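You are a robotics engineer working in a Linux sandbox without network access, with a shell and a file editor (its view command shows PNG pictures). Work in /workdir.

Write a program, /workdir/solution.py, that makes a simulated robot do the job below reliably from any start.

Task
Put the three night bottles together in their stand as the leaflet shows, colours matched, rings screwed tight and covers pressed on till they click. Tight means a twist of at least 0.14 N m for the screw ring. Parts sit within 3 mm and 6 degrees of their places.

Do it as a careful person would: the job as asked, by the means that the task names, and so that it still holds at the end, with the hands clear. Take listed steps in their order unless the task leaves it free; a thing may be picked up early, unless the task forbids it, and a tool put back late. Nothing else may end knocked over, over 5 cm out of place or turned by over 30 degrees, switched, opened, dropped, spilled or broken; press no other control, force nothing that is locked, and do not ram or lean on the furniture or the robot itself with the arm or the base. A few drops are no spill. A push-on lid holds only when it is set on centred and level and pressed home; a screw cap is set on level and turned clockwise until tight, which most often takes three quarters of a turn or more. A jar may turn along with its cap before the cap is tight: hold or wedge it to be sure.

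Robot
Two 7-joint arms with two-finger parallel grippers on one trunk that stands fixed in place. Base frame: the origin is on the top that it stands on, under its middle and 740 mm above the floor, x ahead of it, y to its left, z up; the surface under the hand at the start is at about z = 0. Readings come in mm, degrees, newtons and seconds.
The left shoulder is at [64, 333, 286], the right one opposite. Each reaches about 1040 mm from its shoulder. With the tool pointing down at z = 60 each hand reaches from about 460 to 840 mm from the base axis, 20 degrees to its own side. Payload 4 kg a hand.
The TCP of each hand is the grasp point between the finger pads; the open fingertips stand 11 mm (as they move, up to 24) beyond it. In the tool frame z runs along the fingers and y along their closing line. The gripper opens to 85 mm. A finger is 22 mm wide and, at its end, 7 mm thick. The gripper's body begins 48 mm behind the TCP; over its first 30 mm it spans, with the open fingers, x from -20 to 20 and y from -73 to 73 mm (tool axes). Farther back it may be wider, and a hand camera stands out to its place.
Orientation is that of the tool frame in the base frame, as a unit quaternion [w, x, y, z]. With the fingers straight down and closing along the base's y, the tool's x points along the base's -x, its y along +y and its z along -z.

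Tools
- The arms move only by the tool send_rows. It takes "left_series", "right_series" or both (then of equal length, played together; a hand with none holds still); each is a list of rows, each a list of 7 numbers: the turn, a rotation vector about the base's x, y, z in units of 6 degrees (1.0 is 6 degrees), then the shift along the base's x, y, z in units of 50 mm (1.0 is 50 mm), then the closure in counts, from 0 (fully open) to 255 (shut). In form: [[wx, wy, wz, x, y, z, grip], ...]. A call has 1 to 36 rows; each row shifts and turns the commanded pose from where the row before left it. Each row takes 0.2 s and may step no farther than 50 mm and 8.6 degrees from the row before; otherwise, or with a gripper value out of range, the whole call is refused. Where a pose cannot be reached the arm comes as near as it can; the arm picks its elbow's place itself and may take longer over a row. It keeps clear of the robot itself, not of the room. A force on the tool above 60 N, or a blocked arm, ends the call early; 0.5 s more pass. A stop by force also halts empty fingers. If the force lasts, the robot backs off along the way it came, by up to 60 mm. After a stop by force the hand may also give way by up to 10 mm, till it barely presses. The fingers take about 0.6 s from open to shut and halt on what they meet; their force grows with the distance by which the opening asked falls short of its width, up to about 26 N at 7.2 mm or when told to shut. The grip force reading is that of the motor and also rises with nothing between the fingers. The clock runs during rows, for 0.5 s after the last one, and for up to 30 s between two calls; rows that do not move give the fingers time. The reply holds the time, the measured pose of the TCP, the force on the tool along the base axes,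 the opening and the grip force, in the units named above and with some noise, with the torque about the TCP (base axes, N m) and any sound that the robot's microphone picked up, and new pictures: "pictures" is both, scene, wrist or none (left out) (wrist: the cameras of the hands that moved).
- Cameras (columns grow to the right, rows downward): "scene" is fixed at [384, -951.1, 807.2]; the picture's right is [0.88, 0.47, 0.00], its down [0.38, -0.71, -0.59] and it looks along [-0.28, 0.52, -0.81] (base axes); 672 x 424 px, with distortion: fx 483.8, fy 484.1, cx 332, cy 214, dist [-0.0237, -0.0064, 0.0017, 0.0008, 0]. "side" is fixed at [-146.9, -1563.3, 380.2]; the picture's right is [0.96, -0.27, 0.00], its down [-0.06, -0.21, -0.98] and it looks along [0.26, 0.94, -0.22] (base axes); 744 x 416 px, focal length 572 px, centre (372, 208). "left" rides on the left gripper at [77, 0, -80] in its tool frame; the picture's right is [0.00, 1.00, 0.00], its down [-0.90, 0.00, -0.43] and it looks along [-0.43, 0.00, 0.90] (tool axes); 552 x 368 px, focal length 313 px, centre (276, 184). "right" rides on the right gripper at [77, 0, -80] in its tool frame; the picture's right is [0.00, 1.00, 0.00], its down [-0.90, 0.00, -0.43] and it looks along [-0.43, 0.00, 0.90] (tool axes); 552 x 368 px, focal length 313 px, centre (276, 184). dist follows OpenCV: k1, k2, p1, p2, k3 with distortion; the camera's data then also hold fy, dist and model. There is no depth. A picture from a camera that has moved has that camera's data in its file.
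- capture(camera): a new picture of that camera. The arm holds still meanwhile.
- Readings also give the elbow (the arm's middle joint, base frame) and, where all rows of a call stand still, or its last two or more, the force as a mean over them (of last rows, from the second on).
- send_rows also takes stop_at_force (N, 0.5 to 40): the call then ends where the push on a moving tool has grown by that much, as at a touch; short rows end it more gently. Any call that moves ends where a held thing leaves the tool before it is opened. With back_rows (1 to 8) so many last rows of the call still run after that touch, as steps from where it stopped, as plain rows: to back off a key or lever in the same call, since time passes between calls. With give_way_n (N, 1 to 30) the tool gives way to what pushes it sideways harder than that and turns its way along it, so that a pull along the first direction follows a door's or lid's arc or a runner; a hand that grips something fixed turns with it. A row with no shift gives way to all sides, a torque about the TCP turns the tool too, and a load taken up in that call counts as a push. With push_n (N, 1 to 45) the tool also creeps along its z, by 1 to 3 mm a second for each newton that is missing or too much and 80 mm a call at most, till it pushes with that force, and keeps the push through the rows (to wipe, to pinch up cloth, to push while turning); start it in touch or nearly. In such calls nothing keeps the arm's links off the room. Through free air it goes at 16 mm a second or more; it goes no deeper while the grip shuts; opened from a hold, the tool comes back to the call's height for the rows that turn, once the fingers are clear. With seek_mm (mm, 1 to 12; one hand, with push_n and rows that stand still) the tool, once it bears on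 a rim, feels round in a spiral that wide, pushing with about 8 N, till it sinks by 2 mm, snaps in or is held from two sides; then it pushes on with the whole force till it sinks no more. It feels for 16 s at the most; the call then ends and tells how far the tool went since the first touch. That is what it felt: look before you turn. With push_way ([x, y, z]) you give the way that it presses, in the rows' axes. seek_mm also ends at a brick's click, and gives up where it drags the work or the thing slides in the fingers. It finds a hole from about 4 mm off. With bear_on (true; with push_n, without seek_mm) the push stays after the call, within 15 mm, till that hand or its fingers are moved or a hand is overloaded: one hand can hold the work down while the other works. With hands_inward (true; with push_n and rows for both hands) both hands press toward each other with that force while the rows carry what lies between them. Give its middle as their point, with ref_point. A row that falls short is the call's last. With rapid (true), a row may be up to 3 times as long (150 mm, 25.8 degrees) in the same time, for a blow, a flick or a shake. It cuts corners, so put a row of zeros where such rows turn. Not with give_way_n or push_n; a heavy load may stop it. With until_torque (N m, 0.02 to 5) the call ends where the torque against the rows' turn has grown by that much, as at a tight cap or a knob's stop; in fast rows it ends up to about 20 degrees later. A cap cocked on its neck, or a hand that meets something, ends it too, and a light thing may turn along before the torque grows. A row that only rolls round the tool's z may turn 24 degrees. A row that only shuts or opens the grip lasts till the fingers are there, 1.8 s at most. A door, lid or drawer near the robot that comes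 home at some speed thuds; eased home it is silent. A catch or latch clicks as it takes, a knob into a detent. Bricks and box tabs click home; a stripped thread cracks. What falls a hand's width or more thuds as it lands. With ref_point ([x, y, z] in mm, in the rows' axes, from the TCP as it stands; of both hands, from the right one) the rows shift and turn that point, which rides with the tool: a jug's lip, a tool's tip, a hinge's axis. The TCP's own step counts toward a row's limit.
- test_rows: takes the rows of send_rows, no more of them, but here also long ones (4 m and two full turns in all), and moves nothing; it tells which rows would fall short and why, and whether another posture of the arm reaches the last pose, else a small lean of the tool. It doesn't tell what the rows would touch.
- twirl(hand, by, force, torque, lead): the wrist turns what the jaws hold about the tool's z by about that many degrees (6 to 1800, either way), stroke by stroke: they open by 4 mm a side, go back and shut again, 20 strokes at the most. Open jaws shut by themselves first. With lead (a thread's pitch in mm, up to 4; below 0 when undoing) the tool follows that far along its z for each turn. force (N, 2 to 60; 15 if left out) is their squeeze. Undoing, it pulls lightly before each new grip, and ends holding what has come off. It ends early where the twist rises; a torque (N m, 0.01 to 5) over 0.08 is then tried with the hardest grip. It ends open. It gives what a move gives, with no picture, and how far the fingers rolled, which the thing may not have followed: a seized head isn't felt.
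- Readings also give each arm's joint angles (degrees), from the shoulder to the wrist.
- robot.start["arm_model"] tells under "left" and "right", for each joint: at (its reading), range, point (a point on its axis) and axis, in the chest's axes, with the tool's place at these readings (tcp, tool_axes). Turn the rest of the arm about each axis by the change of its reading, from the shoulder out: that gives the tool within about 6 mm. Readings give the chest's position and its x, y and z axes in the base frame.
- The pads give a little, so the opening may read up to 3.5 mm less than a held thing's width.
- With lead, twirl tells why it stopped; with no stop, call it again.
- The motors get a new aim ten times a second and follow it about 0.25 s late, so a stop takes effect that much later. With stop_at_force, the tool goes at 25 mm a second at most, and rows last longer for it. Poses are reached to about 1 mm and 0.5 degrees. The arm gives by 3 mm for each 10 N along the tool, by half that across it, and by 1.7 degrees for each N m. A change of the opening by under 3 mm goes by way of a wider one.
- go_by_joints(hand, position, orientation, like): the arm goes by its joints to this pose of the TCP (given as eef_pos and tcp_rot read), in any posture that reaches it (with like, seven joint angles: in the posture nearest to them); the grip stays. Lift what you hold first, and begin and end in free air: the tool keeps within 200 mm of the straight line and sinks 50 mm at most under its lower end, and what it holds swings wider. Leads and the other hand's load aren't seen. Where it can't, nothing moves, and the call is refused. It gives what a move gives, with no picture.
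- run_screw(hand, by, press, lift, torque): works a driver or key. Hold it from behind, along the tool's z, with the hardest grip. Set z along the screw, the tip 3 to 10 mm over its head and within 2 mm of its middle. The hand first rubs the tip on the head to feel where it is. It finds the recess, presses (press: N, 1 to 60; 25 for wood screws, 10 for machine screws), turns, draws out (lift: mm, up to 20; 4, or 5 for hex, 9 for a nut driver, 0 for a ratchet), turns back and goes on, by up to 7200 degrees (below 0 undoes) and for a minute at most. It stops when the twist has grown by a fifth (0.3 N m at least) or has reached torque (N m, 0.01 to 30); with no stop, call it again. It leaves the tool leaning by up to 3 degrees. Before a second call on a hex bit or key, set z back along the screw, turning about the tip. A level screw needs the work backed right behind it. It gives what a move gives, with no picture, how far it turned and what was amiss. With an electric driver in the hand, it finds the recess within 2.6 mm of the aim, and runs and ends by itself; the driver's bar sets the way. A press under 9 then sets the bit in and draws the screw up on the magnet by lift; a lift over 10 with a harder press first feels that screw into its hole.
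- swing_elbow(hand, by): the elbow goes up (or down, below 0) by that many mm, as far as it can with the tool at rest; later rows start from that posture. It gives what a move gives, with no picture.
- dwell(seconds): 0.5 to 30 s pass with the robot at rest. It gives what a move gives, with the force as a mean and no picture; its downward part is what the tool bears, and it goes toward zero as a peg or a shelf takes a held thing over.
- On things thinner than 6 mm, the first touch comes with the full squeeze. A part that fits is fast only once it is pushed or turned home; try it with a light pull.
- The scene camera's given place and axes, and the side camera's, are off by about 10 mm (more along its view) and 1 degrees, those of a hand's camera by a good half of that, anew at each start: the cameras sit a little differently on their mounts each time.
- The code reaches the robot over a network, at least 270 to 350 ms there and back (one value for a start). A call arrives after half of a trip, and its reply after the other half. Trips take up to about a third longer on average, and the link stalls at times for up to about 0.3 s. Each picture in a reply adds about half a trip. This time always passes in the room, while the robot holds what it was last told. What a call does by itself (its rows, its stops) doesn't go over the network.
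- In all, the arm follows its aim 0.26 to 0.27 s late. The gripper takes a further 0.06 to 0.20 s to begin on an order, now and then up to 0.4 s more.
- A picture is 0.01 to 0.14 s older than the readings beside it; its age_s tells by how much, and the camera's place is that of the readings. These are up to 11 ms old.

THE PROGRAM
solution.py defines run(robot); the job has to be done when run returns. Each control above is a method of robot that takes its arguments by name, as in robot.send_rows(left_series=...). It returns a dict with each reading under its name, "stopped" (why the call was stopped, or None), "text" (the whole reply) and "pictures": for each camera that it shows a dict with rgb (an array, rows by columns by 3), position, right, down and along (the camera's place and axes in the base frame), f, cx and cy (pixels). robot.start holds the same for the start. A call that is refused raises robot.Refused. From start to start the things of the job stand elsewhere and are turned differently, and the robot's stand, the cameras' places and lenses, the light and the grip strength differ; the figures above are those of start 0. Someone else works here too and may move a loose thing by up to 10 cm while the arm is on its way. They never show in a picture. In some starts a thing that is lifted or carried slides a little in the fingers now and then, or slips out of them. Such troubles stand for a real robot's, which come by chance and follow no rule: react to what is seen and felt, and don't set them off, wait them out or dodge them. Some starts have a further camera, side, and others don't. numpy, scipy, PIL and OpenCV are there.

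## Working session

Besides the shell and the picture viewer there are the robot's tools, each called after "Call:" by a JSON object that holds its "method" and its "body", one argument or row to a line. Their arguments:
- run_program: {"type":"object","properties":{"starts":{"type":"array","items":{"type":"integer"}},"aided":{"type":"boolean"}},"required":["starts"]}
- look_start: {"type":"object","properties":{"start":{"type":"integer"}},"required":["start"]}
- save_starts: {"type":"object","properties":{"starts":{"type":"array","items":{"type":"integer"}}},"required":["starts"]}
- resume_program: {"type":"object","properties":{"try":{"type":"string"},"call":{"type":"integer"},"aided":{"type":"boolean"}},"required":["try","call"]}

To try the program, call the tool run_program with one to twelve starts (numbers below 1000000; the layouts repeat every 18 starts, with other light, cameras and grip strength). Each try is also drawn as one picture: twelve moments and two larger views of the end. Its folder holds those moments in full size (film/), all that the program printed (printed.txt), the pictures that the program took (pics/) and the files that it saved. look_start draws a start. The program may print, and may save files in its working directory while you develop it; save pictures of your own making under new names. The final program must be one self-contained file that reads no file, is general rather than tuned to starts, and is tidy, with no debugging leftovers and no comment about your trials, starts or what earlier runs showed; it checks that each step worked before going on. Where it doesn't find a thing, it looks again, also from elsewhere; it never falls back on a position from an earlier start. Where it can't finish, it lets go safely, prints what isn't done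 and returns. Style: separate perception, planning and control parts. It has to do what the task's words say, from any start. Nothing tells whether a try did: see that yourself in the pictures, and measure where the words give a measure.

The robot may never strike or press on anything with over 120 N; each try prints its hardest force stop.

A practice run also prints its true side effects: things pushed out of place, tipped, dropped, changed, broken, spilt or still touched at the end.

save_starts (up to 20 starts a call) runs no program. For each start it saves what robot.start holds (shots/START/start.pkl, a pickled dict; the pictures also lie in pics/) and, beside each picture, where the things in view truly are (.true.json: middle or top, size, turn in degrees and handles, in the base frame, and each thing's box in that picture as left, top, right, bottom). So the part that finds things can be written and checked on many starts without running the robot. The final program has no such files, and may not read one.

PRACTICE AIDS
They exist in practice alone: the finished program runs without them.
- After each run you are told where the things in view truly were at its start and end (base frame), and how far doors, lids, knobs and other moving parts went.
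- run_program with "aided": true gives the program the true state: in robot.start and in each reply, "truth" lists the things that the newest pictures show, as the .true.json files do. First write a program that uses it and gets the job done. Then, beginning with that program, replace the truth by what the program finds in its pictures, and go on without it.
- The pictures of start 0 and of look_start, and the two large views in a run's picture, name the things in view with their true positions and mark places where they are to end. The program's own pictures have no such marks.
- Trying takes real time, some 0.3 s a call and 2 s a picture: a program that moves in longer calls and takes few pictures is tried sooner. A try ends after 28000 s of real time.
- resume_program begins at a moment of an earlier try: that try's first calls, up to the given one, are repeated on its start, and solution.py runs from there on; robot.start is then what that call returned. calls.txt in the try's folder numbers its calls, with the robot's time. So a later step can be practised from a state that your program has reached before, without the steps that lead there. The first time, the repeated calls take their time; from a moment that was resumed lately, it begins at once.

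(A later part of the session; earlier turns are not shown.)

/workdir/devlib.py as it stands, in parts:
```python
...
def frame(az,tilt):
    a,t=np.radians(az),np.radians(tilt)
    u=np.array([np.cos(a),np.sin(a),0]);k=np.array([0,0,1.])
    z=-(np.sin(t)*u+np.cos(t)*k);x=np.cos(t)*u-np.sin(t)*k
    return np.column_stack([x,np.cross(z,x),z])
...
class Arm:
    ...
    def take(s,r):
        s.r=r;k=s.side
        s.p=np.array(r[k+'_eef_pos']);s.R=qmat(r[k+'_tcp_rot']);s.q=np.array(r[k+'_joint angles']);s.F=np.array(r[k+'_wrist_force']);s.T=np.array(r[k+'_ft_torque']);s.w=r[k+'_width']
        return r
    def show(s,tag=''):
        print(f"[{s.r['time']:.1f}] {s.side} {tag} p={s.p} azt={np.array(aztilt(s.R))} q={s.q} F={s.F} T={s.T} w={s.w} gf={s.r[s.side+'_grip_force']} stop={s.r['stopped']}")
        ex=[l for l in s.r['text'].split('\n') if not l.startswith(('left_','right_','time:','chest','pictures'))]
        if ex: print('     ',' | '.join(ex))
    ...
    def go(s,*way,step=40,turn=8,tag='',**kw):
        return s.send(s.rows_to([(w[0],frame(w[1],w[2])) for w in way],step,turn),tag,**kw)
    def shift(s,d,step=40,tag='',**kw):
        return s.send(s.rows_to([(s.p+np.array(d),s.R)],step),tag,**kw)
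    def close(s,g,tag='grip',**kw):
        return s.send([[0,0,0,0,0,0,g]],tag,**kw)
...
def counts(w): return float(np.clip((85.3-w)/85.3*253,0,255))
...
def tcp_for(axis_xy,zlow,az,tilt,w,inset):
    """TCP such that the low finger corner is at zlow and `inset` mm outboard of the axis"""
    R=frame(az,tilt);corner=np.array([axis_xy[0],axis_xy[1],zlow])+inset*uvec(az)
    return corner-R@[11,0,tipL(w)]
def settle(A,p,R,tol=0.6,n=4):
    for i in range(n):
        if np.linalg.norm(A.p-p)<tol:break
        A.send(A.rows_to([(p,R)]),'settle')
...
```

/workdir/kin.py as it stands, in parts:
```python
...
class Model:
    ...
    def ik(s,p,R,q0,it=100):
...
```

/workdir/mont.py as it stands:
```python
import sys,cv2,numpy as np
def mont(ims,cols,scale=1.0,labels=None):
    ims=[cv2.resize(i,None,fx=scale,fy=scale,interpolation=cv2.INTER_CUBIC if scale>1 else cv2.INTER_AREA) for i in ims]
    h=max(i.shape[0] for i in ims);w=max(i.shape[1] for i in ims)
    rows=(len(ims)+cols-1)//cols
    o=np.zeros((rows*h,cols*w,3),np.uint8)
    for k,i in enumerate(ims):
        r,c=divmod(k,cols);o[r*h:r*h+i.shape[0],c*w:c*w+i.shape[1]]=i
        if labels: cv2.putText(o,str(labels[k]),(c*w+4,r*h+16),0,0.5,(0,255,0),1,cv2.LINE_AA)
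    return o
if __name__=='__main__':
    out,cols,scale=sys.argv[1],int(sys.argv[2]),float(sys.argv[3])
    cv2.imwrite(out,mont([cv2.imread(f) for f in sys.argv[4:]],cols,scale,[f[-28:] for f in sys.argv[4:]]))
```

Call:
{"method": "run_program", "body": {
  "starts": [0],
  "aided": true
}}

```text
start 0: the program ran to its end; ended at 137 s after 72 calls; force stops 0; side effects: none; picture: runs/005_start0/film.png
truly, at the start (base frame, mm): bottle stand middle [185.0, -344.0, 16.0], turned -98.0 degrees; night bottle middle [170.0, -54.0, 57.0], turned -90.0 degrees; vent tube middle [261.0, 23.0, 55.0], turned -90.0 degrees; silicone teat middle [122.0, -556.0, 23.0], turned -90.0 degrees; night bottle middle [170.0, -130.0, 57.0], turned -90.0 degrees; vent tube middle [262.0, -53.0, 55.0], turned -90.0 degrees; silicone teat middle [122.0, -632.0, 23.0], turned -90.0 degrees; night bottle middle [169.0, 22.0, 57.0], turned -90.0 degrees; vent tube middle [262.0, -129.0, 55.0], turned -90.0 degrees; silicone teat middle [121.0, -708.0, 23.0], turned -90.0 degrees; screw ring middle [196.0, -708.0, 14.0], turned 90.0 degrees; teat cover middle [272.0, -632.0, 28.0], turned 90.0 degrees; screw ring middle [197.0, -556.0, 14.0], turned 90.0 degrees; teat cover middle [271.0, -708.0, 28.0], turned 90.0 degrees; screw ring middle [197.0, -632.0, 14.0], turned 90.0 degrees; teat cover middle [272.0, -556.0, 28.0], turned 90.0 degrees
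truly, at the end (base frame, mm): bottle stand middle [185.0, -344.0, 16.0], turned -98.0 degrees; night bottle middle [170.0, -54.0, 57.0], turned -90.0 degrees; vent tube middle [261.0, 23.0, 55.0], turned -90.0 degrees; silicone teat middle [183.0, -344.0, 27.0], turned 24.0 degrees; night bottle middle [170.0, -130.0, 57.0], turned -90.0 degrees; vent tube middle [262.0, -53.0, 55.0], turned -90.0 degrees; silicone teat middle [122.0, -632.0, 23.0], turned -90.0 degrees; vent tube middle [262.0, -129.0, 55.0], turned -90.0 degrees; silicone teat middle [122.0, -708.0, 23.0], turned -90.0 degrees; screw ring middle [197.0, -708.0, 14.0], turned 90.0 degrees; teat cover middle [272.0, -632.0, 28.0], turned 90.0 degrees; screw ring middle [187.0, -344.0, 20.0], turned -170.0 degrees; teat cover middle [272.0, -708.0, 28.0], turned 90.0 degrees; screw ring middle [197.0, -632.0, 14.0], turned 90.0 degrees; teat cover middle [272.0, -556.0, 28.0], turned 90.0 degrees; vent tray middle [212.0, -53.0, 43.0], turned -90.0 degrees
.  ] w=48.2 gf=25.6 stop=None
      right joints allow a turn about the tool's z of: [160.0, -170.0]
[126.9] right settle p=[ 189.2 -344.4  158.9] azt=[-6.38 24.85] q=[-63.2  47.9 -91.7 132.7  31.9  75.3 -60.1] F=[-0.8  0.2 -0.2] T=[0.04 0.01 0.02] w=48.2 gf=26.4 stop=None
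      right joints allow a turn about the tool's z of: [160.0, -170.0]
[127.9] right settle p=[ 188.3 -344.9  158.7] azt=[-6.48 25.1 ] q=[-63.8  48.4 -91.8 132.7  31.9  75.4 -59.7] F=[-0.1  0.4  0.2] T=[-0.01 -0.02  0.  ] w=48.2 gf=25.9 stop=None
      right joints allow a turn about the tool's z of: [160.0, -170.0]
[128.9] right settle p=[ 187.8 -344.1  158.7] azt=[-6.45 25.09] q=[-63.6  48.2 -91.8 132.8  31.8  75.3 -59.8] F=[-0.3 -0.1  0. ] T=[ 0.02 -0.01  0.01] w=48.2 gf=25.6 stop=None
      right joints allow a turn about the tool's z of: [160.0, -170.0]
[130.0] right settle p=[ 188.8 -343.5  158.5] azt=[-6.48 25.1 ] q=[-63.4  48.2 -91.7 132.7  31.8  75.3 -59.8] F=[ 0.5 -0.4  0.4] T=[-0.02  0.    0.  ] w=48.2 gf=26.0 stop=None
      right joints allow a turn about the tool's z of: [160.0, -170.0]
[133.6] right down p=[ 188.9 -344.8  117.9] azt=[-5.96 24.5 ] q=[-58.9  52.  -84.7 136.3  39.2  69.2 -63.8] F=[0.2 0.4 0.4] T=[0.   0.   0.01] w=48.2 gf=25.8 stop=None
      right joints allow a turn about the tool's z of: [240.0, -190.0]
      T screw ring [197.0, -708.0, 14.0] 90.0 0 [4.0, 25.0]
      T screw ring [185.0, -345.0, 103.0] -175.0 0 [93.0, 113.0]
      T screw ring [197.0, -632.0, 14.0] 90.0 0 [4.0, 25.0]
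      T ring tray [197.0, -632.0, 6.0] -90.0 0 [0.0, 11.0]
   rel [ 0.47 -0.45 -6.09]
[135.0] right grip p=[ 189.  -344.9  118. ] azt=[-5.96 24.5 ] q=[-58.9  52.  -84.7 136.3  39.2  69.2 -63.7] F=[-0.2  0.2  0.3] T=[-0.03  0.03  0.  ] w=63.5 gf=0.2 stop=None
      right joints allow a turn about the tool's z of: [240.0, -190.0]
      T screw ring [197.0, -708.0, 14.0] 90.0 0 [4.0, 25.0]
      T screw ring [187.0, -344.0, 20.0] -170.0 3 [8.0, 31.0]
      T screw ring [197.0, -632.0, 14.0] 90.0 0 [4.0, 25.0]
      T ring tray [197.0, -632.0, 6.0] -90.0 0 [0.0, 11.0]
[136.4] right  p=[ 188.9 -345.2  178.9] azt=[-5.96 24.28] q=[-66.2  46.4 -96.  131.1  29.3  78.4 -58.3] F=[ 0.4 -1.2  0. ] T=[0.03 0.   0.  ] w=63.5 gf=0.0 stop=None
      right joints allow a turn about the tool's z of: [170.0, -150.0]
      T screw ring [197.0, -708.0, 14.0] 90.0 0 [4.0, 25.0]
      T screw ring [187.0, -344.0, 20.0] -170.0 3 [8.0, 31.0]
      T screw ring [197.0, -632.0, 14.0] 90.0 0 [4.0, 25.0]
```

```bash
cd /workdir; grep -v -e "joints allow" -e settle -e "  T " runs/005_start0/printed.txt | cut -c1-260 | head -50; python3 mont.py view/a.png 5 0.72 $(ls runs/005_start0/pics/*.png | grep -v 000_ | grep -v -e scene -e side | head -20)
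```

```text
[11.7] right above p=[ 283.6 -175.1  240.3] azt=[15.96 22.43] q=[-23.9  49.7 -92.2 104.5  28.7  89.5 -60.2] F=[ 17.1 -20.4   0. ] T=[ 2.24  1.81 -2.84] w=51.2 gf=0.0 stop=None
[13.0] right  p=[ 283.6 -175.1  240.3] azt=[15.94 22.42] q=[-23.9  49.8 -92.2 104.4  28.7  89.5 -60.2] F=[ 16.6 -19.3   0.2] T=[ 2.22  1.76 -2.82] w=51.2 gf=0.0 stop=None
[18.7] right grip p=[ 283.6 -175.1  240.6] azt=[16.02 22.52] q=[-24.   49.8 -92.2 104.4  28.6  89.6 -60. ] F=[ 15.9 -19.3   0.7] T=[ 2.17  1.84 -2.81] w=0.1 gf=20.6 stop=None
[20.0] right lifted p=[ 283.6 -175.1  240.6] azt=[16.02 22.52] q=[-24.   49.8 -92.2 104.4  28.6  89.6 -60. ] F=[ 16.5 -20.   -0.3] T=[ 2.17  1.87 -2.82] w=0.1 gf=21.1 stop=None
[21.1] right over p=[ 283.6 -175.1  240.6] azt=[16.02 22.52] q=[-24.   49.8 -92.2 104.4  28.6  89.6 -60. ] F=[ 16.6 -19.5  -0.3] T=[ 2.2   1.9  -2.78] w=0.1 gf=20.6 stop=None
[29.6] right  p=[ 282.8 -418.   277.5] azt=[-6.4  24.97] q=[-69.1  42.5 -91.6 103.1  28.1 101.6 -37.8] F=[-0.5  0.3  0.9] T=[ 0.   -0.01  0.03] w=0.1 gf=21.5 stop=None
[36.4] right down p=[ 280.8 -417.6  234.7] azt=[-6.37 24.99] q=[-68.   45.6 -88.5 108.2  31.2  95.6 -39.4] F=[-0.7  0.3  1.4] T=[0.01 0.   0.01] w=0.1 gf=20.9 stop=None
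   rel [-0.21  0.37 -6.71]
[38.1] right grip p=[ 280.6 -417.6  234.9] azt=[-6.37 24.99] q=[-68.1  45.6 -88.6 108.3  31.2  95.5 -39.4] F=[-0.6 -0.2  0.3] T=[ 0.01  0.03 -0.02] w=51.3 gf=0.1 stop=None
[39.5] right  p=[ 280.1 -418.3  294.8] azt=[-6.37 24.77] q=[-70.7  41.1 -93.3 101.4  26.7 103.6 -36.6] F=[-0.5  0.  -0.4] T=[0.02 0.01 0.01] w=51.3 gf=0.0 stop=None
[42.5] right above p=[ 305.4 -201.5  236.9] azt=[29.36 25.4 ] q=[-20.   47.7 -83.8 100.3  29.3  95.4 -42.6] F=[  6.2 -17.   -1.9] T=[ 1.54  0.81 -1.82] w=34.7 gf=0.1 stop=None
[43.6] right  p=[ 305.  -200.7  236.2] azt=[29.02 25.29] q=[-20.3  47.7 -84.  100.5  29.2  95.  -42.6] F=[  6.1 -16.3  -2.2] T=[ 1.58  0.79 -1.81] w=34.7 gf=0.0 stop=None
[49.2] right grip p=[ 304.9 -200.6  235.9] azt=[29.09 25.12] q=[-20.2  47.6 -83.9 100.6  29.2  94.9 -42.8] F=[  6.6 -17.9  -1.1] T=[ 1.68  0.78 -1.88] w=0.2 gf=20.9 stop=None
[52.0] right lifted p=[ 302.8 -195.6  300.7] azt=[32.65 25.28] q=[ -13.7   60.5 -108.2   93.2   35.   116.7  -63.9] F=[ 0.4 -0.5  0.9] T=[ 0.   -0.04  0.  ] w=0.2 gf=21.0 stop=None
[55.8] right over p=[ 179.8 -420.1  352.3] azt=[-6.26 24.77] q=[ -88.1   43.7 -119.1  106.8   19.7  114.5  -45.7] F=[ 0.9 -0.2 -0.4] T=[ 0.    0.07 -0.01] w=0.2 gf=20.8 stop=None
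[60.0] right  p=[ 177.5 -421.1  300.9] azt=[-6.59 25.12] q=[ -87.2   46.3 -114.7  114.6   23.1  107.1  -46.3] F=[-0.2 -0.1 -0.4] T=[-0.01  0.01 -0.03] w=0.2 gf=20.9 stop=None
[64.6] right down p=[ 179.  -420.   256.5] azt=[-6.12 25.1 ] q=[ -84.6   48.9 -110.1  120.5   26.9  100.7  -47.7] F=[-0.5  0.8 -0.8] T=[0.01 0.03 0.02] w=0.2 gf=21.1 stop=None
   rel [ 0.08  0.15 -7.22]
[66.2] right grip p=[ 179.  -420.   256.6] azt=[-6.21 24.87] q=[ -84.6   48.7 -110.2  120.5   27.   100.6  -47.8] F=[-0.2 -0.3  0.2] T=[0.02 0.03 0.01] w=34.0 gf=0.0 stop=None
[67.6] right  p=[ 178.4 -419.1  317.7] azt=[-6.23 24.76] q=[ -87.3   45.4 -116.7  112.4   21.9  109.4  -46.4] F=[0.1 0.7 0.1] T=[0.02 0.04 0.  ] w=34.0 gf=0.1 stop=None
[73.5] right above p=[ 120.3 -560.5   70.4] azt=[-119.93   25.22] q=[-135.9   63.5  -76.   123.6   45.8   63.1  -88.1] F=[-0.4  0.5 -0.1] T=[-0.02  0.    0.  ] w=41.9 gf=0.0 stop=None
[75.1] right  p=[ 119.9 -560.5   33.7] azt=[-119.9    25.04] q=[-134.3   67.   -71.   124.8   51.5   58.9  -89.6] F=[ 1.   0.1 -0.6] T=[-0.04  0.   -0.01] w=41.9 gf=0.0 stop=None
[80.7] right grip p=[ 119.3 -560.5   32.7] azt=[-119.93   25.22] q=[-134.1   66.9  -70.6  124.6   51.3   58.9  -89.4] F=[-0.6 -0.6  0. ] T=[-0.01  0.    0.  ] w=28.9 gf=25.5 stop=None
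[82.5] right lifted p=[ 118.4 -560.8  134.2] azt=[-119.94   25.07] q=[-139.7   57.7  -84.4  120.4   36.7   70.4  -85.1] F=[-0.2  0.5 -0.4] T=[ 0.08 -0.01 -0.04] w=28.9 gf=26.1 stop=None
[87.5] right over p=[ 191.6 -345.4  231.3] azt=[-6.42 25.47] q=[ -70.1   45.3 -103.9  124.3   23.3   88.4  -56.9] F=[ 0.  -0.6  0.7] T=[0.01 0.01 0.01] w=28.9 gf=25.7 stop=None
[94.8] right  p=[ 190.8 -344.9  174.6] azt=[-6.43 24.98] q=[-64.8  48.5 -95.5 130.9  30.3  79.  -60.4] F=[ 0.4 -0.5  0. ] T=[0.02 0.01 0.03] w=28.9 gf=25.6 stop=None
[101.6] right down p=[ 189.4 -344.3  135.2] azt=[-6.09 24.98] q=[-60.4  51.6 -88.6 134.7  36.4  72.8 -63.3] F=[-0.6 -0.2  0.6] T=[ 0.01 -0.01 -0.01] w=28.9 gf=25.6 stop=None
   rel [-0.7   0.47 -5.52]
[103.2] right grip p=[ 189.5 -344.3  135.3] azt=[-6.05 25.22] q=[-60.8  51.9 -88.6 134.5  36.3  73.  -62.8] F=[-0.7 -0.6 -0.5] T=[ 0.    0.01 -0.03] w=42.4 gf=0.1 stop=None
[104.5] right  p=[ 189.4 -346.1  195.2] azt=[-6.17 24.89] q=[-67.6  47.  -99.2 129.   27.6  82.2 -58.4] F=[ 0.5 -0.4  0. ] T=[ 0.    0.03 -0.02] w=42.4 gf=0.0 stop=None
[109.6] right above p=[ 196.7 -557.5   67.3] azt=[-99.72  25.41] q=[-115.2   62.5  -72.1  118.1   43.3   63.9  -80.8] F=[-0.2  0.2  0.5] T=[-0.02  0.    0.01] w=63.8 gf=0.1 stop=None
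[111.2] right  p=[ 196.9 -560.    29.8] azt=[-100.15   24.92] q=[-113.5   65.8  -67.5  119.    48.4   59.7  -82.4] F=[ 0.6 -0.8 -0.3] T=[ 0.01 -0.04  0.06] w=63.8 gf=0.1 stop=None
[114.2] right grip p=[ 196.4 -559.3   29. ] azt=[-100.     24.77] q=[-113.6   65.7  -67.3  119.2   48.6   59.4  -82.5] F=[-0.3 -0.5 -0.3] T=[ 0.02  0.   -0.02] w=48.2 gf=25.5 stop=None
[116.0] right lifted p=[ 196.8 -559.5  129.3] azt=[-100.1    24.82] q=[-118.2   56.6  -79.4  115.3   35.9   70.9  -79.2] F=[-0.6 -0.4 -1.1] T=[ 0.   -0.01  0.01] w=48.2 gf=25.7 stop=None
[120.6] right over p=[ 186.9 -344.   213.6] azt=[-6.5  24.99] q=[ -69.6   44.8 -101.7  127.3   24.6   84.4  -56.9] F=[ 0.  -0.4  0.6] T=[ 0.01  0.02 -0.01] w=48.2 gf=25.6 stop=None
[125.9] right  p=[ 188.2 -344.9  159.9] azt=[-6.48 25.1 ] q=[-63.9  48.3 -92.1 132.6  31.7  75.7 -59.7] F=[ 0.4  0.  -1. ] T=[0.02 0.02 0.  ] w=48.2 gf=25.6 stop=None
[133.6] right down p=[ 188.9 -344.8  117.9] azt=[-5.96 24.5 ] q=[-58.9  52.  -84.7 136.3  39.2  69.2 -63.8] F=[0.2 0.4 0.4] T=[0.   0.   0.01] w=48.2 gf=25.8 stop=None
   rel [ 0.47 -0.45 -6.09]
[135.0] right grip p=[ 189.  -344.9  118. ] azt=[-5.96 24.5 ] q=[-58.9  52.  -84.7 136.3  39.2  69.2 -63.7] F=[-0.2  0.2  0.3] T=[-0.03  0.03  0.  ] w=63.5 gf=0.2 stop=None
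[136.4] right  p=[ 188.9 -345.2  178.9] azt=[-5.96 24.28] q=[-66.2  46.4 -96.  131.1  29.3  78.4 -58.3] F=[ 0.4 -1.2  0. ] T=[0.03 0.   0.  ] w=63.5 gf=0.0 stop=None
```

View /workdir/view/a.png

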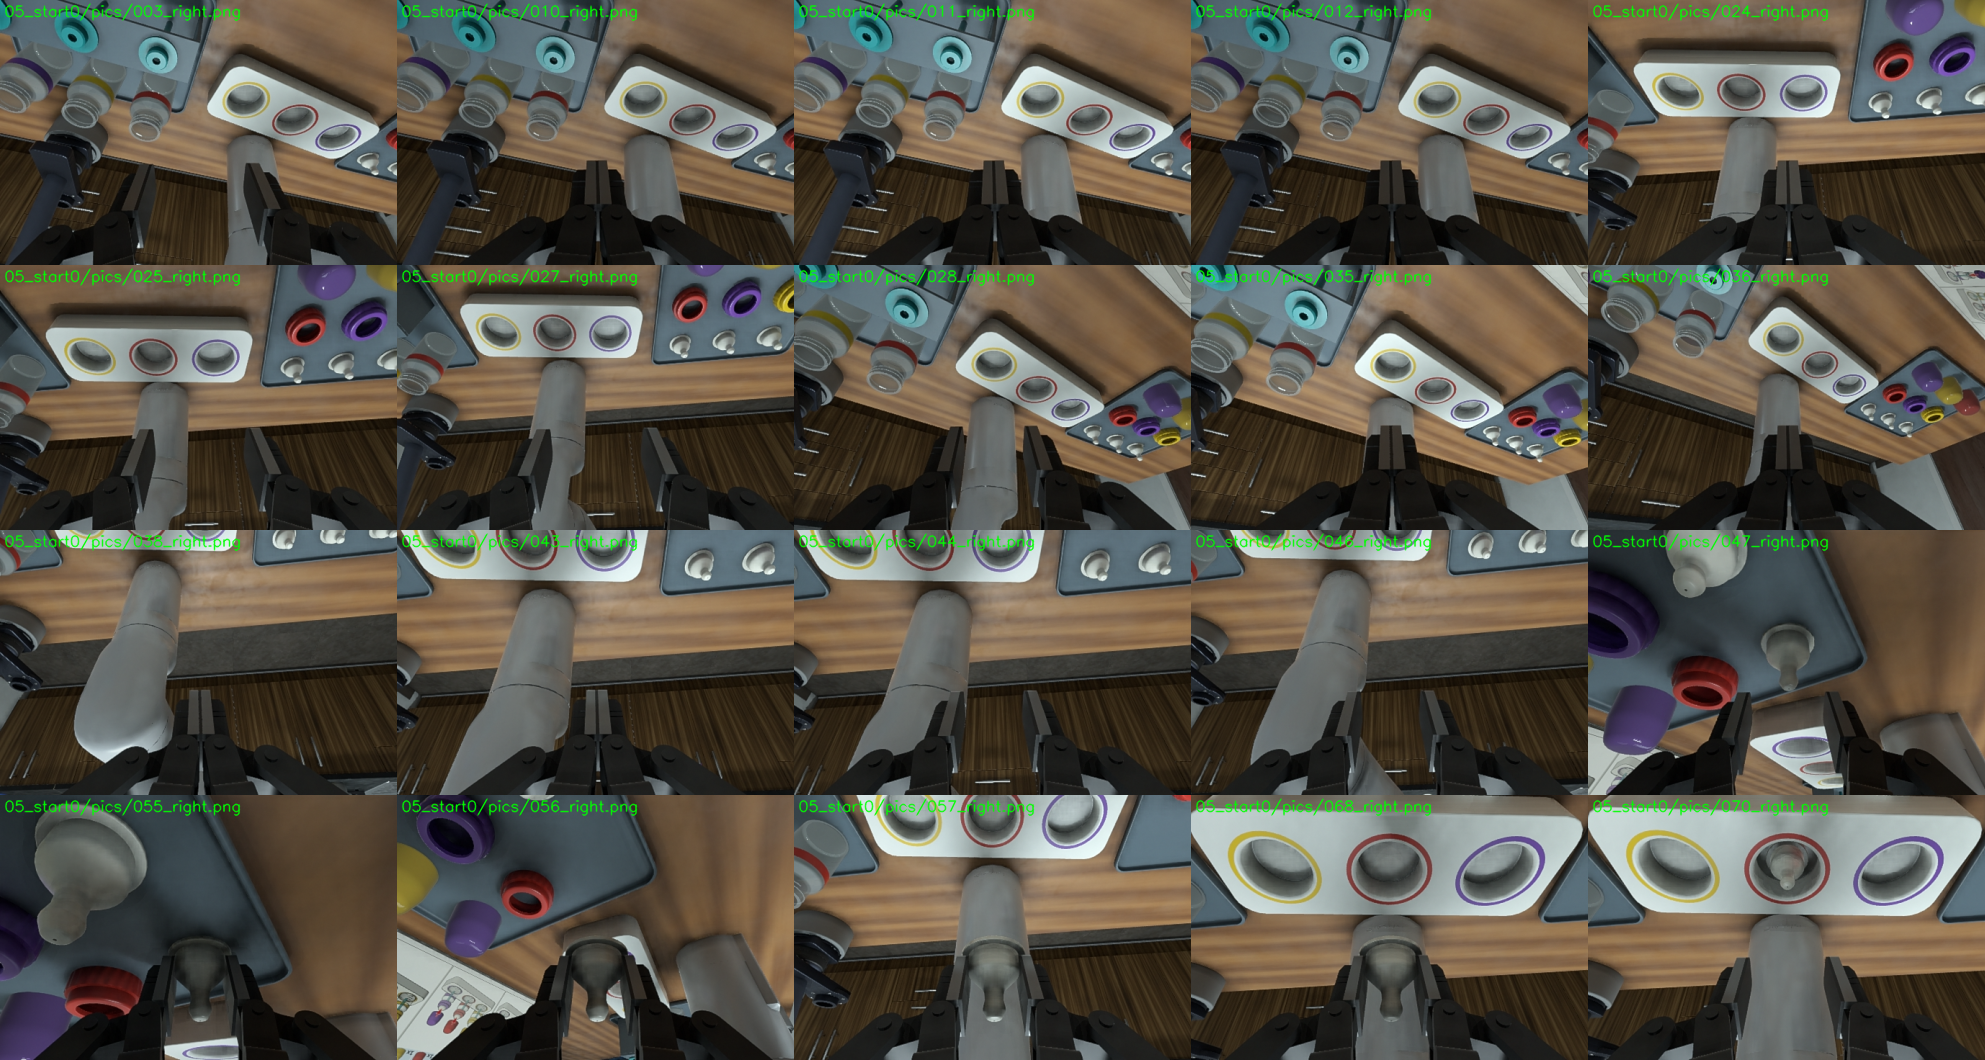

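```bash
cd /workdir; grep -v -e "  T " runs/005_start0/printed.txt | cut -c1-460 | head -6; 
```

```text
[11.7] right above p=[ 283.6 -175.1  240.3] azt=[15.96 22.43] q=[-23.9  49.7 -92.2 104.5  28.7  89.5 -60.2] F=[ 17.1 -20.4   0. ] T=[ 2.24  1.81 -2.84] w=51.2 gf=0.0 stop=None
      right hand out of reach, approached as far as the arm can: row 1 (row 1: the arm would meet the other arm; short by 18.0 mm and 6.0 degrees) | right joints allow a turn about the tool's z of: [0.0, -100.0]
[13.0] right  p=[ 283.6 -175.1  240.3] azt=[15.94 22.42] q=[-23.9  49.8 -92.2 104.4  28.7  89.5 -60.2] F=[ 16.6 -19.3   0.2] T=[ 2.22  1.76 -2.82] w=51.2 gf=0.0 stop=None
      right hand out of reach, approached as far as the arm can: row 1 (row 1: the arm would meet the other arm; short by 14.0 mm and 4.0 degrees) | right joints allow a turn about the tool's z of: [0.0, -100.0]
[14.0] right settle p=[ 283.6 -175.1  240.3] azt=[15.96 22.43] q=[-23.9  49.8 -92.2 104.4  28.7  89.5 -60.2] F=[ 17.2 -18.6  -0.4] T=[ 2.26  1.79 -2.83] w=51.2 gf=0.1 stop=None
      right hand out of reach, approached as far as the arm can: row 1 (row 1: the arm would meet the other arm; short by 30.0 mm and 8.0 degrees) | right joints allow a turn about the tool's z of: [0.0, -100.0]
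```

View /workdir/runs/005_start0/film.png

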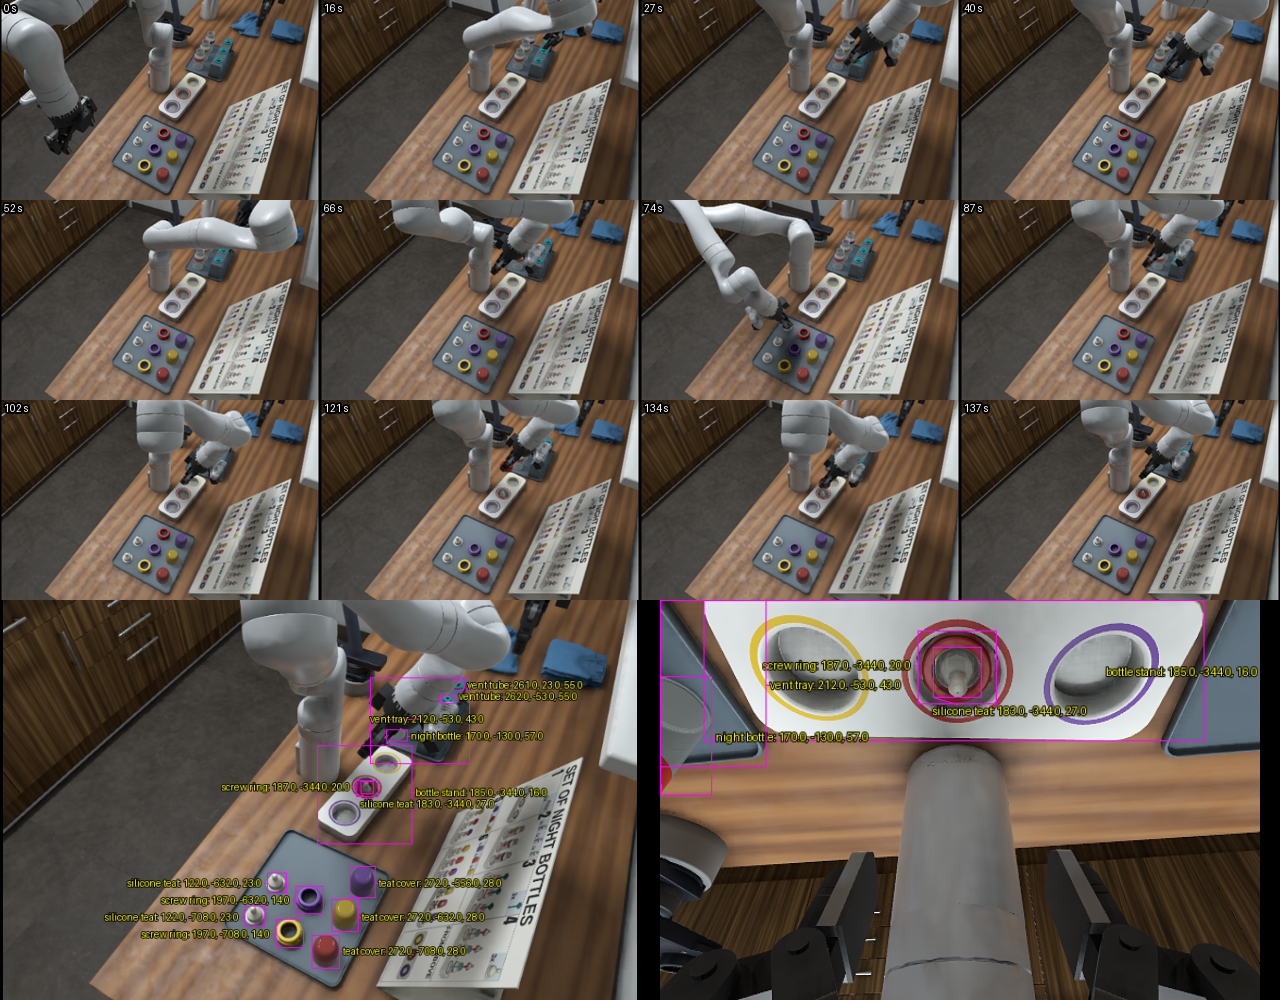

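```bash
cd /workdir; cat >> devlib.py <<'E'

from kin import Model
def posture(M,p,R,q3=0):
    w=np.array(p)-309.6*R[:,2];b=M.P[0]
    th=np.degrees(np.arctan2(w[1]-b[1],w[0]-b[0]));sg=np.sign(M.A[0][2])
    best=None
    for q5,q7 in((0,0),(0,90),(0,-90),(0,170),(0,-170)):
        q=np.array([sg*th,20,q3,110,q5,60,q7.__float__()])
        rng=M.rng.copy();M.rng=rng.copy();M.rng[2]=[q3,q3]
        q,e=M.ik(np.array(p),R,q);M.rng=rng
        if e<0.5 and q[5]>0:return q
    print('no posture',p,q,e);return q
def jump(A,p,az,tilt,tag='jump'):
    if not hasattr(A,'M'):A.M=Model(A.robot.start,A.side)
    R=frame(az,tilt);q=posture(A.M,p,R);x,y,z,w=Rot.from_matrix(R).as_quat()
    A.take(A.robot.go_by_joints(hand=A.side,position=[float(v) for v in p],orientation=[w,x,y,z],like=[float(v) for v in q]))
    A.show(tag+f' want {np.array(p)} {q}');return A.r
E
cat > solution.py <<'E'
import sys,os,pickle
sys.path.insert(0,'/workdir')
from devlib import *
B=(60,-330)
def azof(p): return np.degrees(np.arctan2(p[1]-B[1],p[0]-B[0]))
def near(r,name,p):
    t=[t for t in r.get('truth',[]) if name in t['name'] and 'tray' not in t['name'] and 'stand' not in t['name'] and np.linalg.norm(np.array(t['centre'][:2])-p[:2])<40]
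    for t in t:print('      T',t['name'],t['centre'],t['yaw'],t['tilt'],t['foot_top_z'])
def transfer(R,src,zlow,w,inset,dst,dz,tilt=25,lift=250,az0=None,name='',opening=14,force=4,g=255,release=True):
    az=azof(src) if az0 is None else az0
    R.grip=counts(w+opening)
    p=tcp_for(src,zlow,az,tilt,w,inset)
    jump(R,[p[0],p[1],lift],az,tilt)
    R.go((p+[0,0,40],az,tilt),pictures='wrist',tag='above')
    R.go((p,az,tilt),step=15);settle(R,p,frame(az,tilt),1,2)
    R.close(g,pictures='wrist');near(R.r,name,R.p)
    off=R.R.T@(np.array([*src,zlow])-R.p)
    R.go((R.p+[0,0,90],az,tilt),([p[0],p[1],lift],az,tilt),step=25,pictures='wrist',tag='lifted');near(R.r,name,R.p)
    az=azof(dst);p=np.array([*dst,zlow+dz])-frame(az,tilt)@off
    jump(R,[p[0],p[1],lift],az,tilt)
    R.go((p+[0,0,95],az,tilt),pictures='wrist',tag='over');near(R.r,name,R.p)
    R.go((p+[0,0,35],az,tilt),step=15,stop_at_force=force);settle(R,p+[0,0,35],frame(az,tilt),1,2)
    R.go((p+[0,0,-6],az,tilt),step=3,stop_at_force=force,pictures='wrist',tag='down');near(R.r,'',R.p);print('   rel',R.p-p)
    if not release:return
    R.close(counts(w+opening),pictures='wrist');near(R.r,'',R.p)
    R.shift((0,0,60),pictures='both');near(R.r,'',R.p)
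    R.go(([p[0],p[1],lift],az,tilt))
def run(robot):
    R=Arm(robot,'right');L=Arm(robot,'left')
    jump(L,(300,480,330),60,0)
    well=np.array([185,-344.])
    transfer(R,(170,-130),88,37,4,well,4,name='bottle')
    transfer(R,(262,-129),89.5,20,5,well,28,name='vent')
    transfer(R,(122,-556),7.5,28,5,well,112,name='teat',az0=-120)
    transfer(R,(197,-556),6,49,5,well,99,name='ring',az0=-100,release=False)
E
```

```text
(no output)
```

Call:
{"method": "run_program", "body": {
  "starts": [0],
  "aided": true
}}

```text
start 0: the program ran to its end; ended at 131 s after 58 calls; force stops 0; side effects: night ring is still touched; picture: runs/006_start0/film.png
truly, at the start (base frame, mm): bottle stand middle [185.0, -344.0, 16.0], turned -98.0 degrees; night bottle middle [170.0, -54.0, 57.0], turned -90.0 degrees; vent tube middle [261.0, 23.0, 55.0], turned -90.0 degrees; silicone teat middle [122.0, -556.0, 23.0], turned -90.0 degrees; night bottle middle [170.0, -130.0, 57.0], turned -90.0 degrees; vent tube middle [262.0, -53.0, 55.0], turned -90.0 degrees; silicone teat middle [122.0, -632.0, 23.0], turned -90.0 degrees; night bottle middle [169.0, 22.0, 57.0], turned -90.0 degrees; vent tube middle [262.0, -129.0, 55.0], turned -90.0 degrees; silicone teat middle [121.0, -708.0, 23.0], turned -90.0 degrees; screw ring middle [196.0, -708.0, 14.0], turned 90.0 degrees; teat cover middle [272.0, -632.0, 28.0], turned 90.0 degrees; screw ring middle [197.0, -556.0, 14.0], turned 90.0 degrees; teat cover middle [271.0, -708.0, 28.0], turned 90.0 degrees; screw ring middle [197.0, -632.0, 14.0], turned 90.0 degrees; teat cover middle [272.0, -556.0, 28.0], turned 90.0 degrees
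truly, at the end (base frame, mm): bottle stand middle [185.0, -344.0, 16.0], turned -98.0 degrees; night bottle middle [170.0, -54.0, 57.0], turned -90.0 degrees; vent tube middle [261.0, 23.0, 55.0], turned -90.0 degrees; silicone teat middle [184.0, -344.0, 135.0], turned 24.0 degrees; night bottle middle [185.0, -344.0, 61.0], turned -157.0 degrees; vent tube middle [262.0, -53.0, 55.0], turned -90.0 degrees; silicone teat middle [122.0, -632.0, 23.0], turned -90.0 degrees; night bottle middle [169.0, 22.0, 57.0], turned -90.0 degrees; vent tube middle [185.0, -344.0, 82.0], turned -141.0 degrees; silicone teat middle [122.0, -708.0, 23.0], turned -90.0 degrees; screw ring middle [197.0, -708.0, 14.0], turned 90.0 degrees; teat cover middle [272.0, -632.0, 28.0], turned 90.0 degrees; screw ring middle [184.0, -344.0, 121.0], turned -177.0 degrees; teat cover middle [271.0, -708.0, 28.0], turned 90.0 degrees; screw ring middle [197.0, -632.0, 14.0], turned 90.0 degrees; teat cover middle [272.0, -556.0, 28.0], turned 90.0 degrees
, 14.0] 90.0 0 [4.0, 25.0]
[117.2] right lifted p=[ 196.1 -558.7  250.8] azt=[-100.19   24.84] q=[-68.7  14.3   4.7 106.6 -12.   81.9 -22.7] F=[ 0.6  0.1 -0.1] T=[-0.02  0.   -0.01] w=48.8 gf=25.9 stop=None
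      right joints allow a turn about the tool's z of: [160.0, -210.0]
      T screw ring [197.0, -555.0, 237.0] 89.0 1 [226.0, 247.0]
[121.3] right jump want [ 188.97 -343.73  250.  ] [ -6.55   0.02   0.   124.07   0.06  80.9    0.12] p=[ 189.1 -343.5  249.7] azt=[-6.34 24.76] q=[-15.4   0.1  -8.9 123.9   0.1  80.8   0.1] F=[-0.5 -0.1  0.2] T=[ 0.03 -0.02 -0.01] w=48.8 gf=26.1 stop=None
[122.3] right over p=[ 188.3 -345.1  223.2] azt=[-6.59 25.46] q=[-15.3   3.4  -8.8 127.    0.4  75.1  -0.3] F=[-1.4  0.   0.6] T=[-0.02 -0.02 -0.01] w=48.8 gf=25.9 stop=None
      right joints allow a turn about the tool's z of: [170.0, -170.0]
      T screw ring [184.0, -344.0, 209.0] -177.0 0 [198.0, 219.0]
[125.8] right  p=[ 189.  -342.3  161.9] azt=[-6.57 24.87] q=[-14.1  11.1  -9.  133.7   1.2  60.2  -2.5] F=[-0.3  0.2 -0.4] T=[ 0.03  0.   -0.01] w=48.8 gf=26.1 stop=None
      right joints allow a turn about the tool's z of: [180.0, -290.0]
[126.8] right settle p=[ 189.7 -343.4  161.8] azt=[-6.09 24.87] q=[-14.1  11.2  -9.  133.6   1.4  60.2  -2.3] F=[ 0.4 -0.3 -0.4] T=[ 0.03 -0.03  0.03] w=48.8 gf=26.4 stop=None
      right joints allow a turn about the tool's z of: [180.0, -290.0]
[127.8] right settle p=[ 188.7 -343.9  162.9] azt=[-6.07 24.86] q=[-14.2  10.9  -9.  133.7   1.5  60.4  -2.1] F=[ 0.4  0.7 -0.3] T=[-0.01 -0.02 -0.01] w=48.8 gf=25.0 stop=None
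      right joints allow a turn about the tool's z of: [180.0, -290.0]
[130.9] right down p=[ 188.4 -344.5  135. ] azt=[-6.57 24.87] q=[-13.8  15.5  -8.5 136.2   2.1  53.4  -3.1] F=[ 0.  -0.1 -0.7] T=[ 0.02 -0.01  0.01] w=48.8 gf=25.8 stop=stopped in row 11 (right hand): the force on the tool changed by as much as was asked; the commanded pose now lies on the row's line, as far along as the tool got
      right joints allow a turn about the tool's z of: [260.0, -290.0] | stopped in row 11 (right hand): the force on the tool changed by as much as was asked; the commanded pose now lies on the row's line, as far along as the tool got
      T silicone teat [184.0, -344.0, 135.0] 24.0 0 [116.0, 154.0]
      T night bottle [185.0, -344.0, 61.0] -157.0 0 [8.0, 113.0]
      T vent tube [185.0, -344.0, 82.0] -141.0 0 [38.0, 125.0]
      T screw ring [184.0, -344.0, 121.0] -177.0 1 [110.0, 132.0]
   rel [-0.57 -0.77  7.6 ]
```

```bash
cd /workdir; grep -v -e "joints allow" -e settle runs/006_start0/printed.txt | cut -c1-250 | head -64; python3 mont.py view/a.png 6 0.6 $(ls runs/006_start0/pics/*.png | grep -v 000_ | grep -v -e scene -e side | head -30)
```

```text
[8.9] left jump want [300 480 330] [-32.21  -3.28   0.   105.48   0.    77.8  -27.77] p=[300.1 479.8 329.6] azt=[60.1  0. ] q=[-29.7  -3.4   2.4 105.6   0.1  77.8 -28.1] F=[-0.7 -0.4  0. ] T=[ 0.01  0.03 -0.02] w=85.2 gf=0.0 stop=None
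[16.1] right jump want [ 171.54 -127.2   250.  ] [ 60.97  13.03   0.   108.71   0.09  83.25   0.18] p=[ 171.6 -127.   249.8] azt=[61.04 25.15] q=[ 57.6  13.4  -4.  108.5   0.6  83.4  -0.8] F=[ 0.2  0.4 -0.2] T=[0.01 0.   0.01] w=85.3 gf=0.1 stop=None
[17.5] right above p=[ 171.  -126.3  153. ] azt=[61.09 25.02] q=[ 59.6  22.6  -2.2 117.5   0.8  65.   -1.2] F=[ 0.4 -0.3 -0.2] T=[0.05 0.   0.02] w=51.0 gf=0.0 stop=None
[19.3] right  p=[ 172.2 -128.2  111.7] azt=[61.51 25.08] q=[ 59.4  27.8  -2.3 120.3   1.4  57.1  -1.1] F=[0.  0.6 0.7] T=[ 0.02 -0.01 -0.01] w=51.0 gf=0.0 stop=None
[22.3] right grip p=[ 171.2 -127.1  112.7] azt=[61.11 24.68] q=[ 59.   27.4  -2.4 120.4   0.9  56.9  -0.9] F=[-0.6  0.1  0.9] T=[ 0.01 -0.02  0.  ] w=38.2 gf=25.9 stop=None
      T night bottle [170.0, -130.0, 57.0] -90.0 0 [4.0, 109.0]
[24.4] right lifted p=[ 171.1 -128.4  249.9] azt=[61.04 25.15] q=[ 57.9  13.1  -3.6 108.8   0.5  83.3  -0.7] F=[-0.7 -0.7 -0.8] T=[0.02 0.03 0.01] w=38.2 gf=26.0 stop=None
      T night bottle [170.0, -131.0, 194.0] -90.0 0 [141.0, 246.0]
[28.6] right jump want [ 188.29 -343.92  250.  ] [ -6.61  -0.07   0.   124.16   0.09  80.9    0.16] p=[ 188.5 -343.5  250.2] azt=[-6.4  25.08] q=[  3.3  -0.3   9.5 124.3   0.2  81.   -0.4] F=[ 0.7  0.5 -0.9] T=[ 0.   -0.02 -0.04] w=38.2 gf=25.7 stop=
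[29.6] right over p=[ 187.6 -345.   210.5] azt=[-6.44 24.9 ] q=[  2.4   3.7  10.2 129.3  -0.4  72.    1.9] F=[-0.4  0.7  0. ] T=[-0.01 -0.03 -0.01] w=38.2 gf=25.6 stop=None
      T night bottle [185.0, -344.0, 155.0] -157.0 0 [102.0, 207.0]
[32.9] right  p=[ 188.4 -342.7  151.8] azt=[-6.46 24.76] q=[  2.1  12.    9.8 135.3  -1.6  57.6   2.8] F=[ 0.   0.5 -0.2] T=[-0.01 -0.04  0.  ] w=38.2 gf=26.5 stop=None
[37.6] right down p=[ 188.6 -344.6  116.9] azt=[-6.34 24.76] q=[  1.1  18.2   9.6 138.2  -2.7  48.7   4.5] F=[ 1.  -0.1  0.7] T=[ 0.01 -0.01 -0.01] w=38.2 gf=26.0 stop=stopped in row 14 (right hand): the force on the tool changed by as much as was as
      T night bottle [186.0, -344.0, 61.0] -157.0 0 [8.0, 113.0]
   rel [ 0.31 -0.68  0.22]
[39.0] right grip p=[ 188.6 -344.6  116.8] azt=[-6.34 24.76] q=[  1.1  18.2   9.6 138.1  -2.7  48.7   4.5] F=[0.2 0.1 0.8] T=[-0.01  0.02  0.01] w=50.9 gf=0.0 stop=None
      T night bottle [186.0, -344.0, 61.0] -157.0 0 [8.0, 113.0]
[40.4] right  p=[ 188.8 -345.6  176. ] azt=[-6.26 24.77] q=[  1.8   8.3   9.9 132.9  -0.8  63.7   2.6] F=[0.3 0.9 0. ] T=[ 0.02  0.02 -0.05] w=50.9 gf=0.1 stop=None
      T night bottle [186.0, -344.0, 61.0] -157.0 0 [8.0, 113.0]
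[41.9] right  p=[ 187.7 -343.2  250.8] azt=[-6.43 24.86] q=[  2.8  -0.6   9.1 124.4   0.1  81.1  -0.2] F=[-0.6 -0.7 -0.4] T=[ 0.02 -0.02  0.02] w=50.9 gf=0.1 stop=None
[44.8] right jump want [ 265.46 -125.55  250.  ] [44.66 20.1   0.   98.51  0.08 86.38  0.16] p=[ 265.4 -125.5  250.1] azt=[44.82 25.23] q=[43.7 20.3 -1.3 98.3  0.4 86.6 -0.3] F=[ 1.3 -0.4 -0.3] T=[ 0.01 -0.03  0.01] w=50.9 gf=0.2 stop=None
[46.2] right above p=[ 266.  -126.7  154.2] azt=[44.82 25.23] q=[ 43.3  28.3  -1.7 106.7   0.8  70.2  -0.6] F=[-0.9  0.3 -0.5] T=[ 0.03 -0.02  0.04] w=34.0 gf=0.0 stop=None
[47.8] right  p=[ 264.7 -124.   115.4] azt=[44.93 24.58] q=[ 43.7  32.1  -1.8 109.3   0.9  63.2  -1.3] F=[-0.5  0.3  0.1] T=[ 0.01 -0.02  0.  ] w=34.0 gf=0.0 stop=None
[51.3] right grip p=[ 264.5 -125.6  116.3] azt=[44.79 25.  ] q=[ 43.5  32.1  -1.8 109.2   0.9  63.6  -1. ] F=[-0.1 -0.2  0.9] T=[-0.04  0.01  0.01] w=20.7 gf=26.2 stop=None
      T vent tube [261.0, -128.0, 55.0] -90.0 1 [11.0, 98.0]
[53.4] right lifted p=[ 265.3 -126.6  250.1] azt=[44.78 24.86] q=[42.6 20.  -2.7 98.6  0.7 86.3 -0.7] F=[0.3 0.2 0.2] T=[-0.01  0.01 -0.01] w=20.7 gf=26.2 stop=None
      T vent tube [262.0, -129.0, 189.0] -90.0 1 [145.0, 232.0]
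[56.9] right jump want [ 189.21 -343.85  250.  ] [ -6.57   0.05   0.   124.04   0.07  80.9    0.13] p=[ 188.9 -344.1  249.6] azt=[-6.53 25.  ] q=[ -0.7  -0.1   6.3 124.3   0.   80.9   0.5] F=[-0.1 -1.3  0. ] T=[0.01 0.01 0.  ] w=20.7 gf=25.9 stop=Non
[57.9] right over p=[ 189.  -343.8  240.4] azt=[-6.4  24.86] q=[ -0.4   0.6   6.  125.5   0.1  78.7   0. ] F=[1.3 0.2 0.3] T=[0.02 0.01 0.  ] w=20.7 gf=25.8 stop=None
      T vent tube [185.0, -343.0, 179.0] -141.0 0 [135.0, 222.0]
[61.3] right  p=[ 188.7 -341.6  178.4] azt=[-6.43 24.98] q=[ -6.2   8.3  -0.4 132.3   0.   64.3  -0.6] F=[ 0.2  0.  -0.9] T=[ 0.03 -0.01  0.01] w=20.7 gf=25.8 stop=None
[67.1] right down p=[ 189.4 -344.4  143. ] azt=[-6.29 25.08] q=[ -6.4  13.9   0.  135.5   0.3  55.7  -0.2] F=[ 0.6 -0.7 -0.4] T=[-0.03  0.01  0.03] w=20.7 gf=25.8 stop=stopped in row 14 (right hand): the force on the tool changed by as much as was as
      T night bottle [186.0, -344.0, 61.0] -157.0 0 [8.0, 113.0]
      T vent tube [185.0, -344.0, 82.0] -141.0 0 [38.0, 125.0]
   rel [ 0.19 -0.55 -1.3 ]
[68.7] right grip p=[ 189.4 -344.4  143. ] azt=[-6.29 25.08] q=[ -6.4  13.9   0.  135.5   0.3  55.6  -0.2] F=[ 0.7  0.7 -0.3] T=[ 0.01 -0.03 -0.03] w=34.4 gf=0.0 stop=None
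      T night bottle [186.0, -344.0, 61.0] -157.0 0 [8.0, 113.0]
      T vent tube [185.0, -344.0, 82.0] -141.0 0 [38.0, 125.0]
[70.0] right  p=[ 188.2 -343.7  204.1] azt=[-6.43 24.86] q=[ -6.3   4.7  -0.1 129.7   0.2  70.4  -0.2] F=[-0.2  0.1 -0.9] T=[-0.02  0.01 -0.01] w=34.4 gf=0.0 stop=None
      T night bottle [186.0, -344.0, 61.0] -157.0 0 [8.0, 113.0]
      T vent tube [185.0, -344.0, 82.0] -141.0 0 [38.0, 125.0]
[71.6] right  p=[ 190.1 -343.9  248.8] azt=[-6.25 24.99] q=[ -6.5   0.2   0.2 124.1   0.   80.7   0.5] F=[-0.4  0.8 -0.9] T=[0.01 0.04 0.02] w=34.4 gf=0.0 stop=None
[76.3] right jump want [ 119.71 -559.97  250.  ] [-91.19  10.71   0.   111.8  -11.94  79.93 -24.39] p=[ 119.6 -560.   250. ] azt=[-120.26   25.15] q=[-86.5  10.6   5.7 112.  -12.8  80.3 -23.2] F=[ 0.1  0.5 -0.1] T=[-0.03  0.    0.02] w=34.4 gf=0.0 st
[78.1] right above p=[ 118.7 -559.6   70.4] azt=[-119.48   25.1 ] q=[-90.5  32.2   0.9 125.5 -16.8  46.  -13.9] F=[-0.4 -0.4  0.7] T=[-0.04  0.02  0.01] w=42.4 gf=0.1 stop=None
[79.7] right  p=[ 118.9 -560.4   33.3] azt=[-120.05   24.78] q=[-91.2  38.    0.2 126.6 -18.9  39.  -11.5] F=[0.  0.2 0. ] T=[-0.04  0.   -0.01] w=42.4 gf=0.1 stop=None
[83.6] right grip p=[ 119.8 -560.4   32.6] azt=[-120.22   25.13] q=[-91.5  38.3  -0.1 126.5 -19.2  39.1 -11.1] F=[-0.4 -0.4 -0.2] T=[0.   0.   0.01] w=28.8 gf=26.1 stop=None
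      T silicone teat [122.0, -556.0, 23.0] -90.0 0 [4.0, 42.0]
[86.6] right lifted p=[ 120.4 -557.2  249.5] azt=[-119.83   24.96] q=[-86.5  10.3   5.2 112.4 -12.5  80.  -23.5] F=[ 0.3  0.  -0.9] T=[ 0.02 -0.02  0.03] w=28.8 gf=25.6 stop=None
      T silicone teat [123.0, -553.0, 240.0] -90.0 0 [221.0, 259.0]
[91.4] right jump want [ 189.87 -344.09  250.  ] [ -6.6    0.15   0.   123.94   0.09  80.9    0.16] p=[ 189.7 -344.4  249.8] azt=[-6.48 24.76] q=[-25.    0.5 -18.2 123.5   0.2  80.8   0.1] F=[-0.1  0.2 -0.7] T=[0.03 0.01 0.01] w=28.8 gf=26.1 stop=Non
[92.4] right over p=[ 189.2 -343.5  239.6] azt=[-6.32 25.23] q=[-24.5   1.8 -18.6 124.7   0.5  78.8  -0.7] F=[-0.7 -0.6  0.1] T=[ 0.02 -0.04  0.03] w=28.8 gf=25.7 stop=None
      T silicone teat [184.0, -343.0, 230.0] 24.0 0 [211.0, 249.0]
[95.8] right  p=[ 191.1 -344.   180.3] azt=[-6.32 25.23] q=[-22.9   9.5 -18.5 131.2   2.2  65.   -3.9] F=[ 0.6 -0.2  0.3] T=[ 0.01 -0.01  0.02] w=28.8 gf=25.7 stop=None
[100.5] right down p=[ 189.6 -344.6  144.4] azt=[-6.32 25.23] q=[-21.6  15.  -17.8 134.8   4.   56.2  -6. ] F=[0.6 0.4 0.3] T=[ 0.    0.   -0.01] w=28.8 gf=25.8 stop=stopped in row 14 (right hand): the force on the tool changed by as much as was aske
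      T silicone teat [184.0, -344.0, 135.0] 24.0 0 [116.0, 154.0]
      T night bottle [186.0, -344.0, 60.0] -157.0 0 [8.0, 113.0]
      T vent tube [185.0, -344.0, 81.0] -141.0 0 [38.0, 125.0]
   rel [-0.27 -0.51 -0.21]
[101.9] right grip p=[ 189.6 -344.6  144.4] azt=[-6.32 25.23] q=[-21.7  15.  -17.8 134.8   4.   56.2  -6. ] F=[ 0.3 -0.7 -1. ] T=[-0.01 -0.02  0.01] w=42.4 gf=0.1 stop=None
      T silicone teat [184.0, -344.0, 135.0] 24.0 0 [116.0, 154.0]
      T night bottle [186.0, -344.0, 61.0] -157.0 0 [8.0, 113.0]
      T vent tube [185.0, -344.0, 82.0] -141.0 0 [38.0, 125.0]
[103.3] right  p=[ 189.  -344.8  203.2] azt=[-6.32 24.98] q=[-23.2   5.9 -17.8 129.1   1.4  70.2  -2.1] F=[-0.5 -0.1 -0.2] T=[-0.01  0.02  0.04] w=42.4 gf=0.1 stop=None
      T silicone teat [184.0, -344.0, 135.0] 24.0 0 [116.0, 154.0]
```

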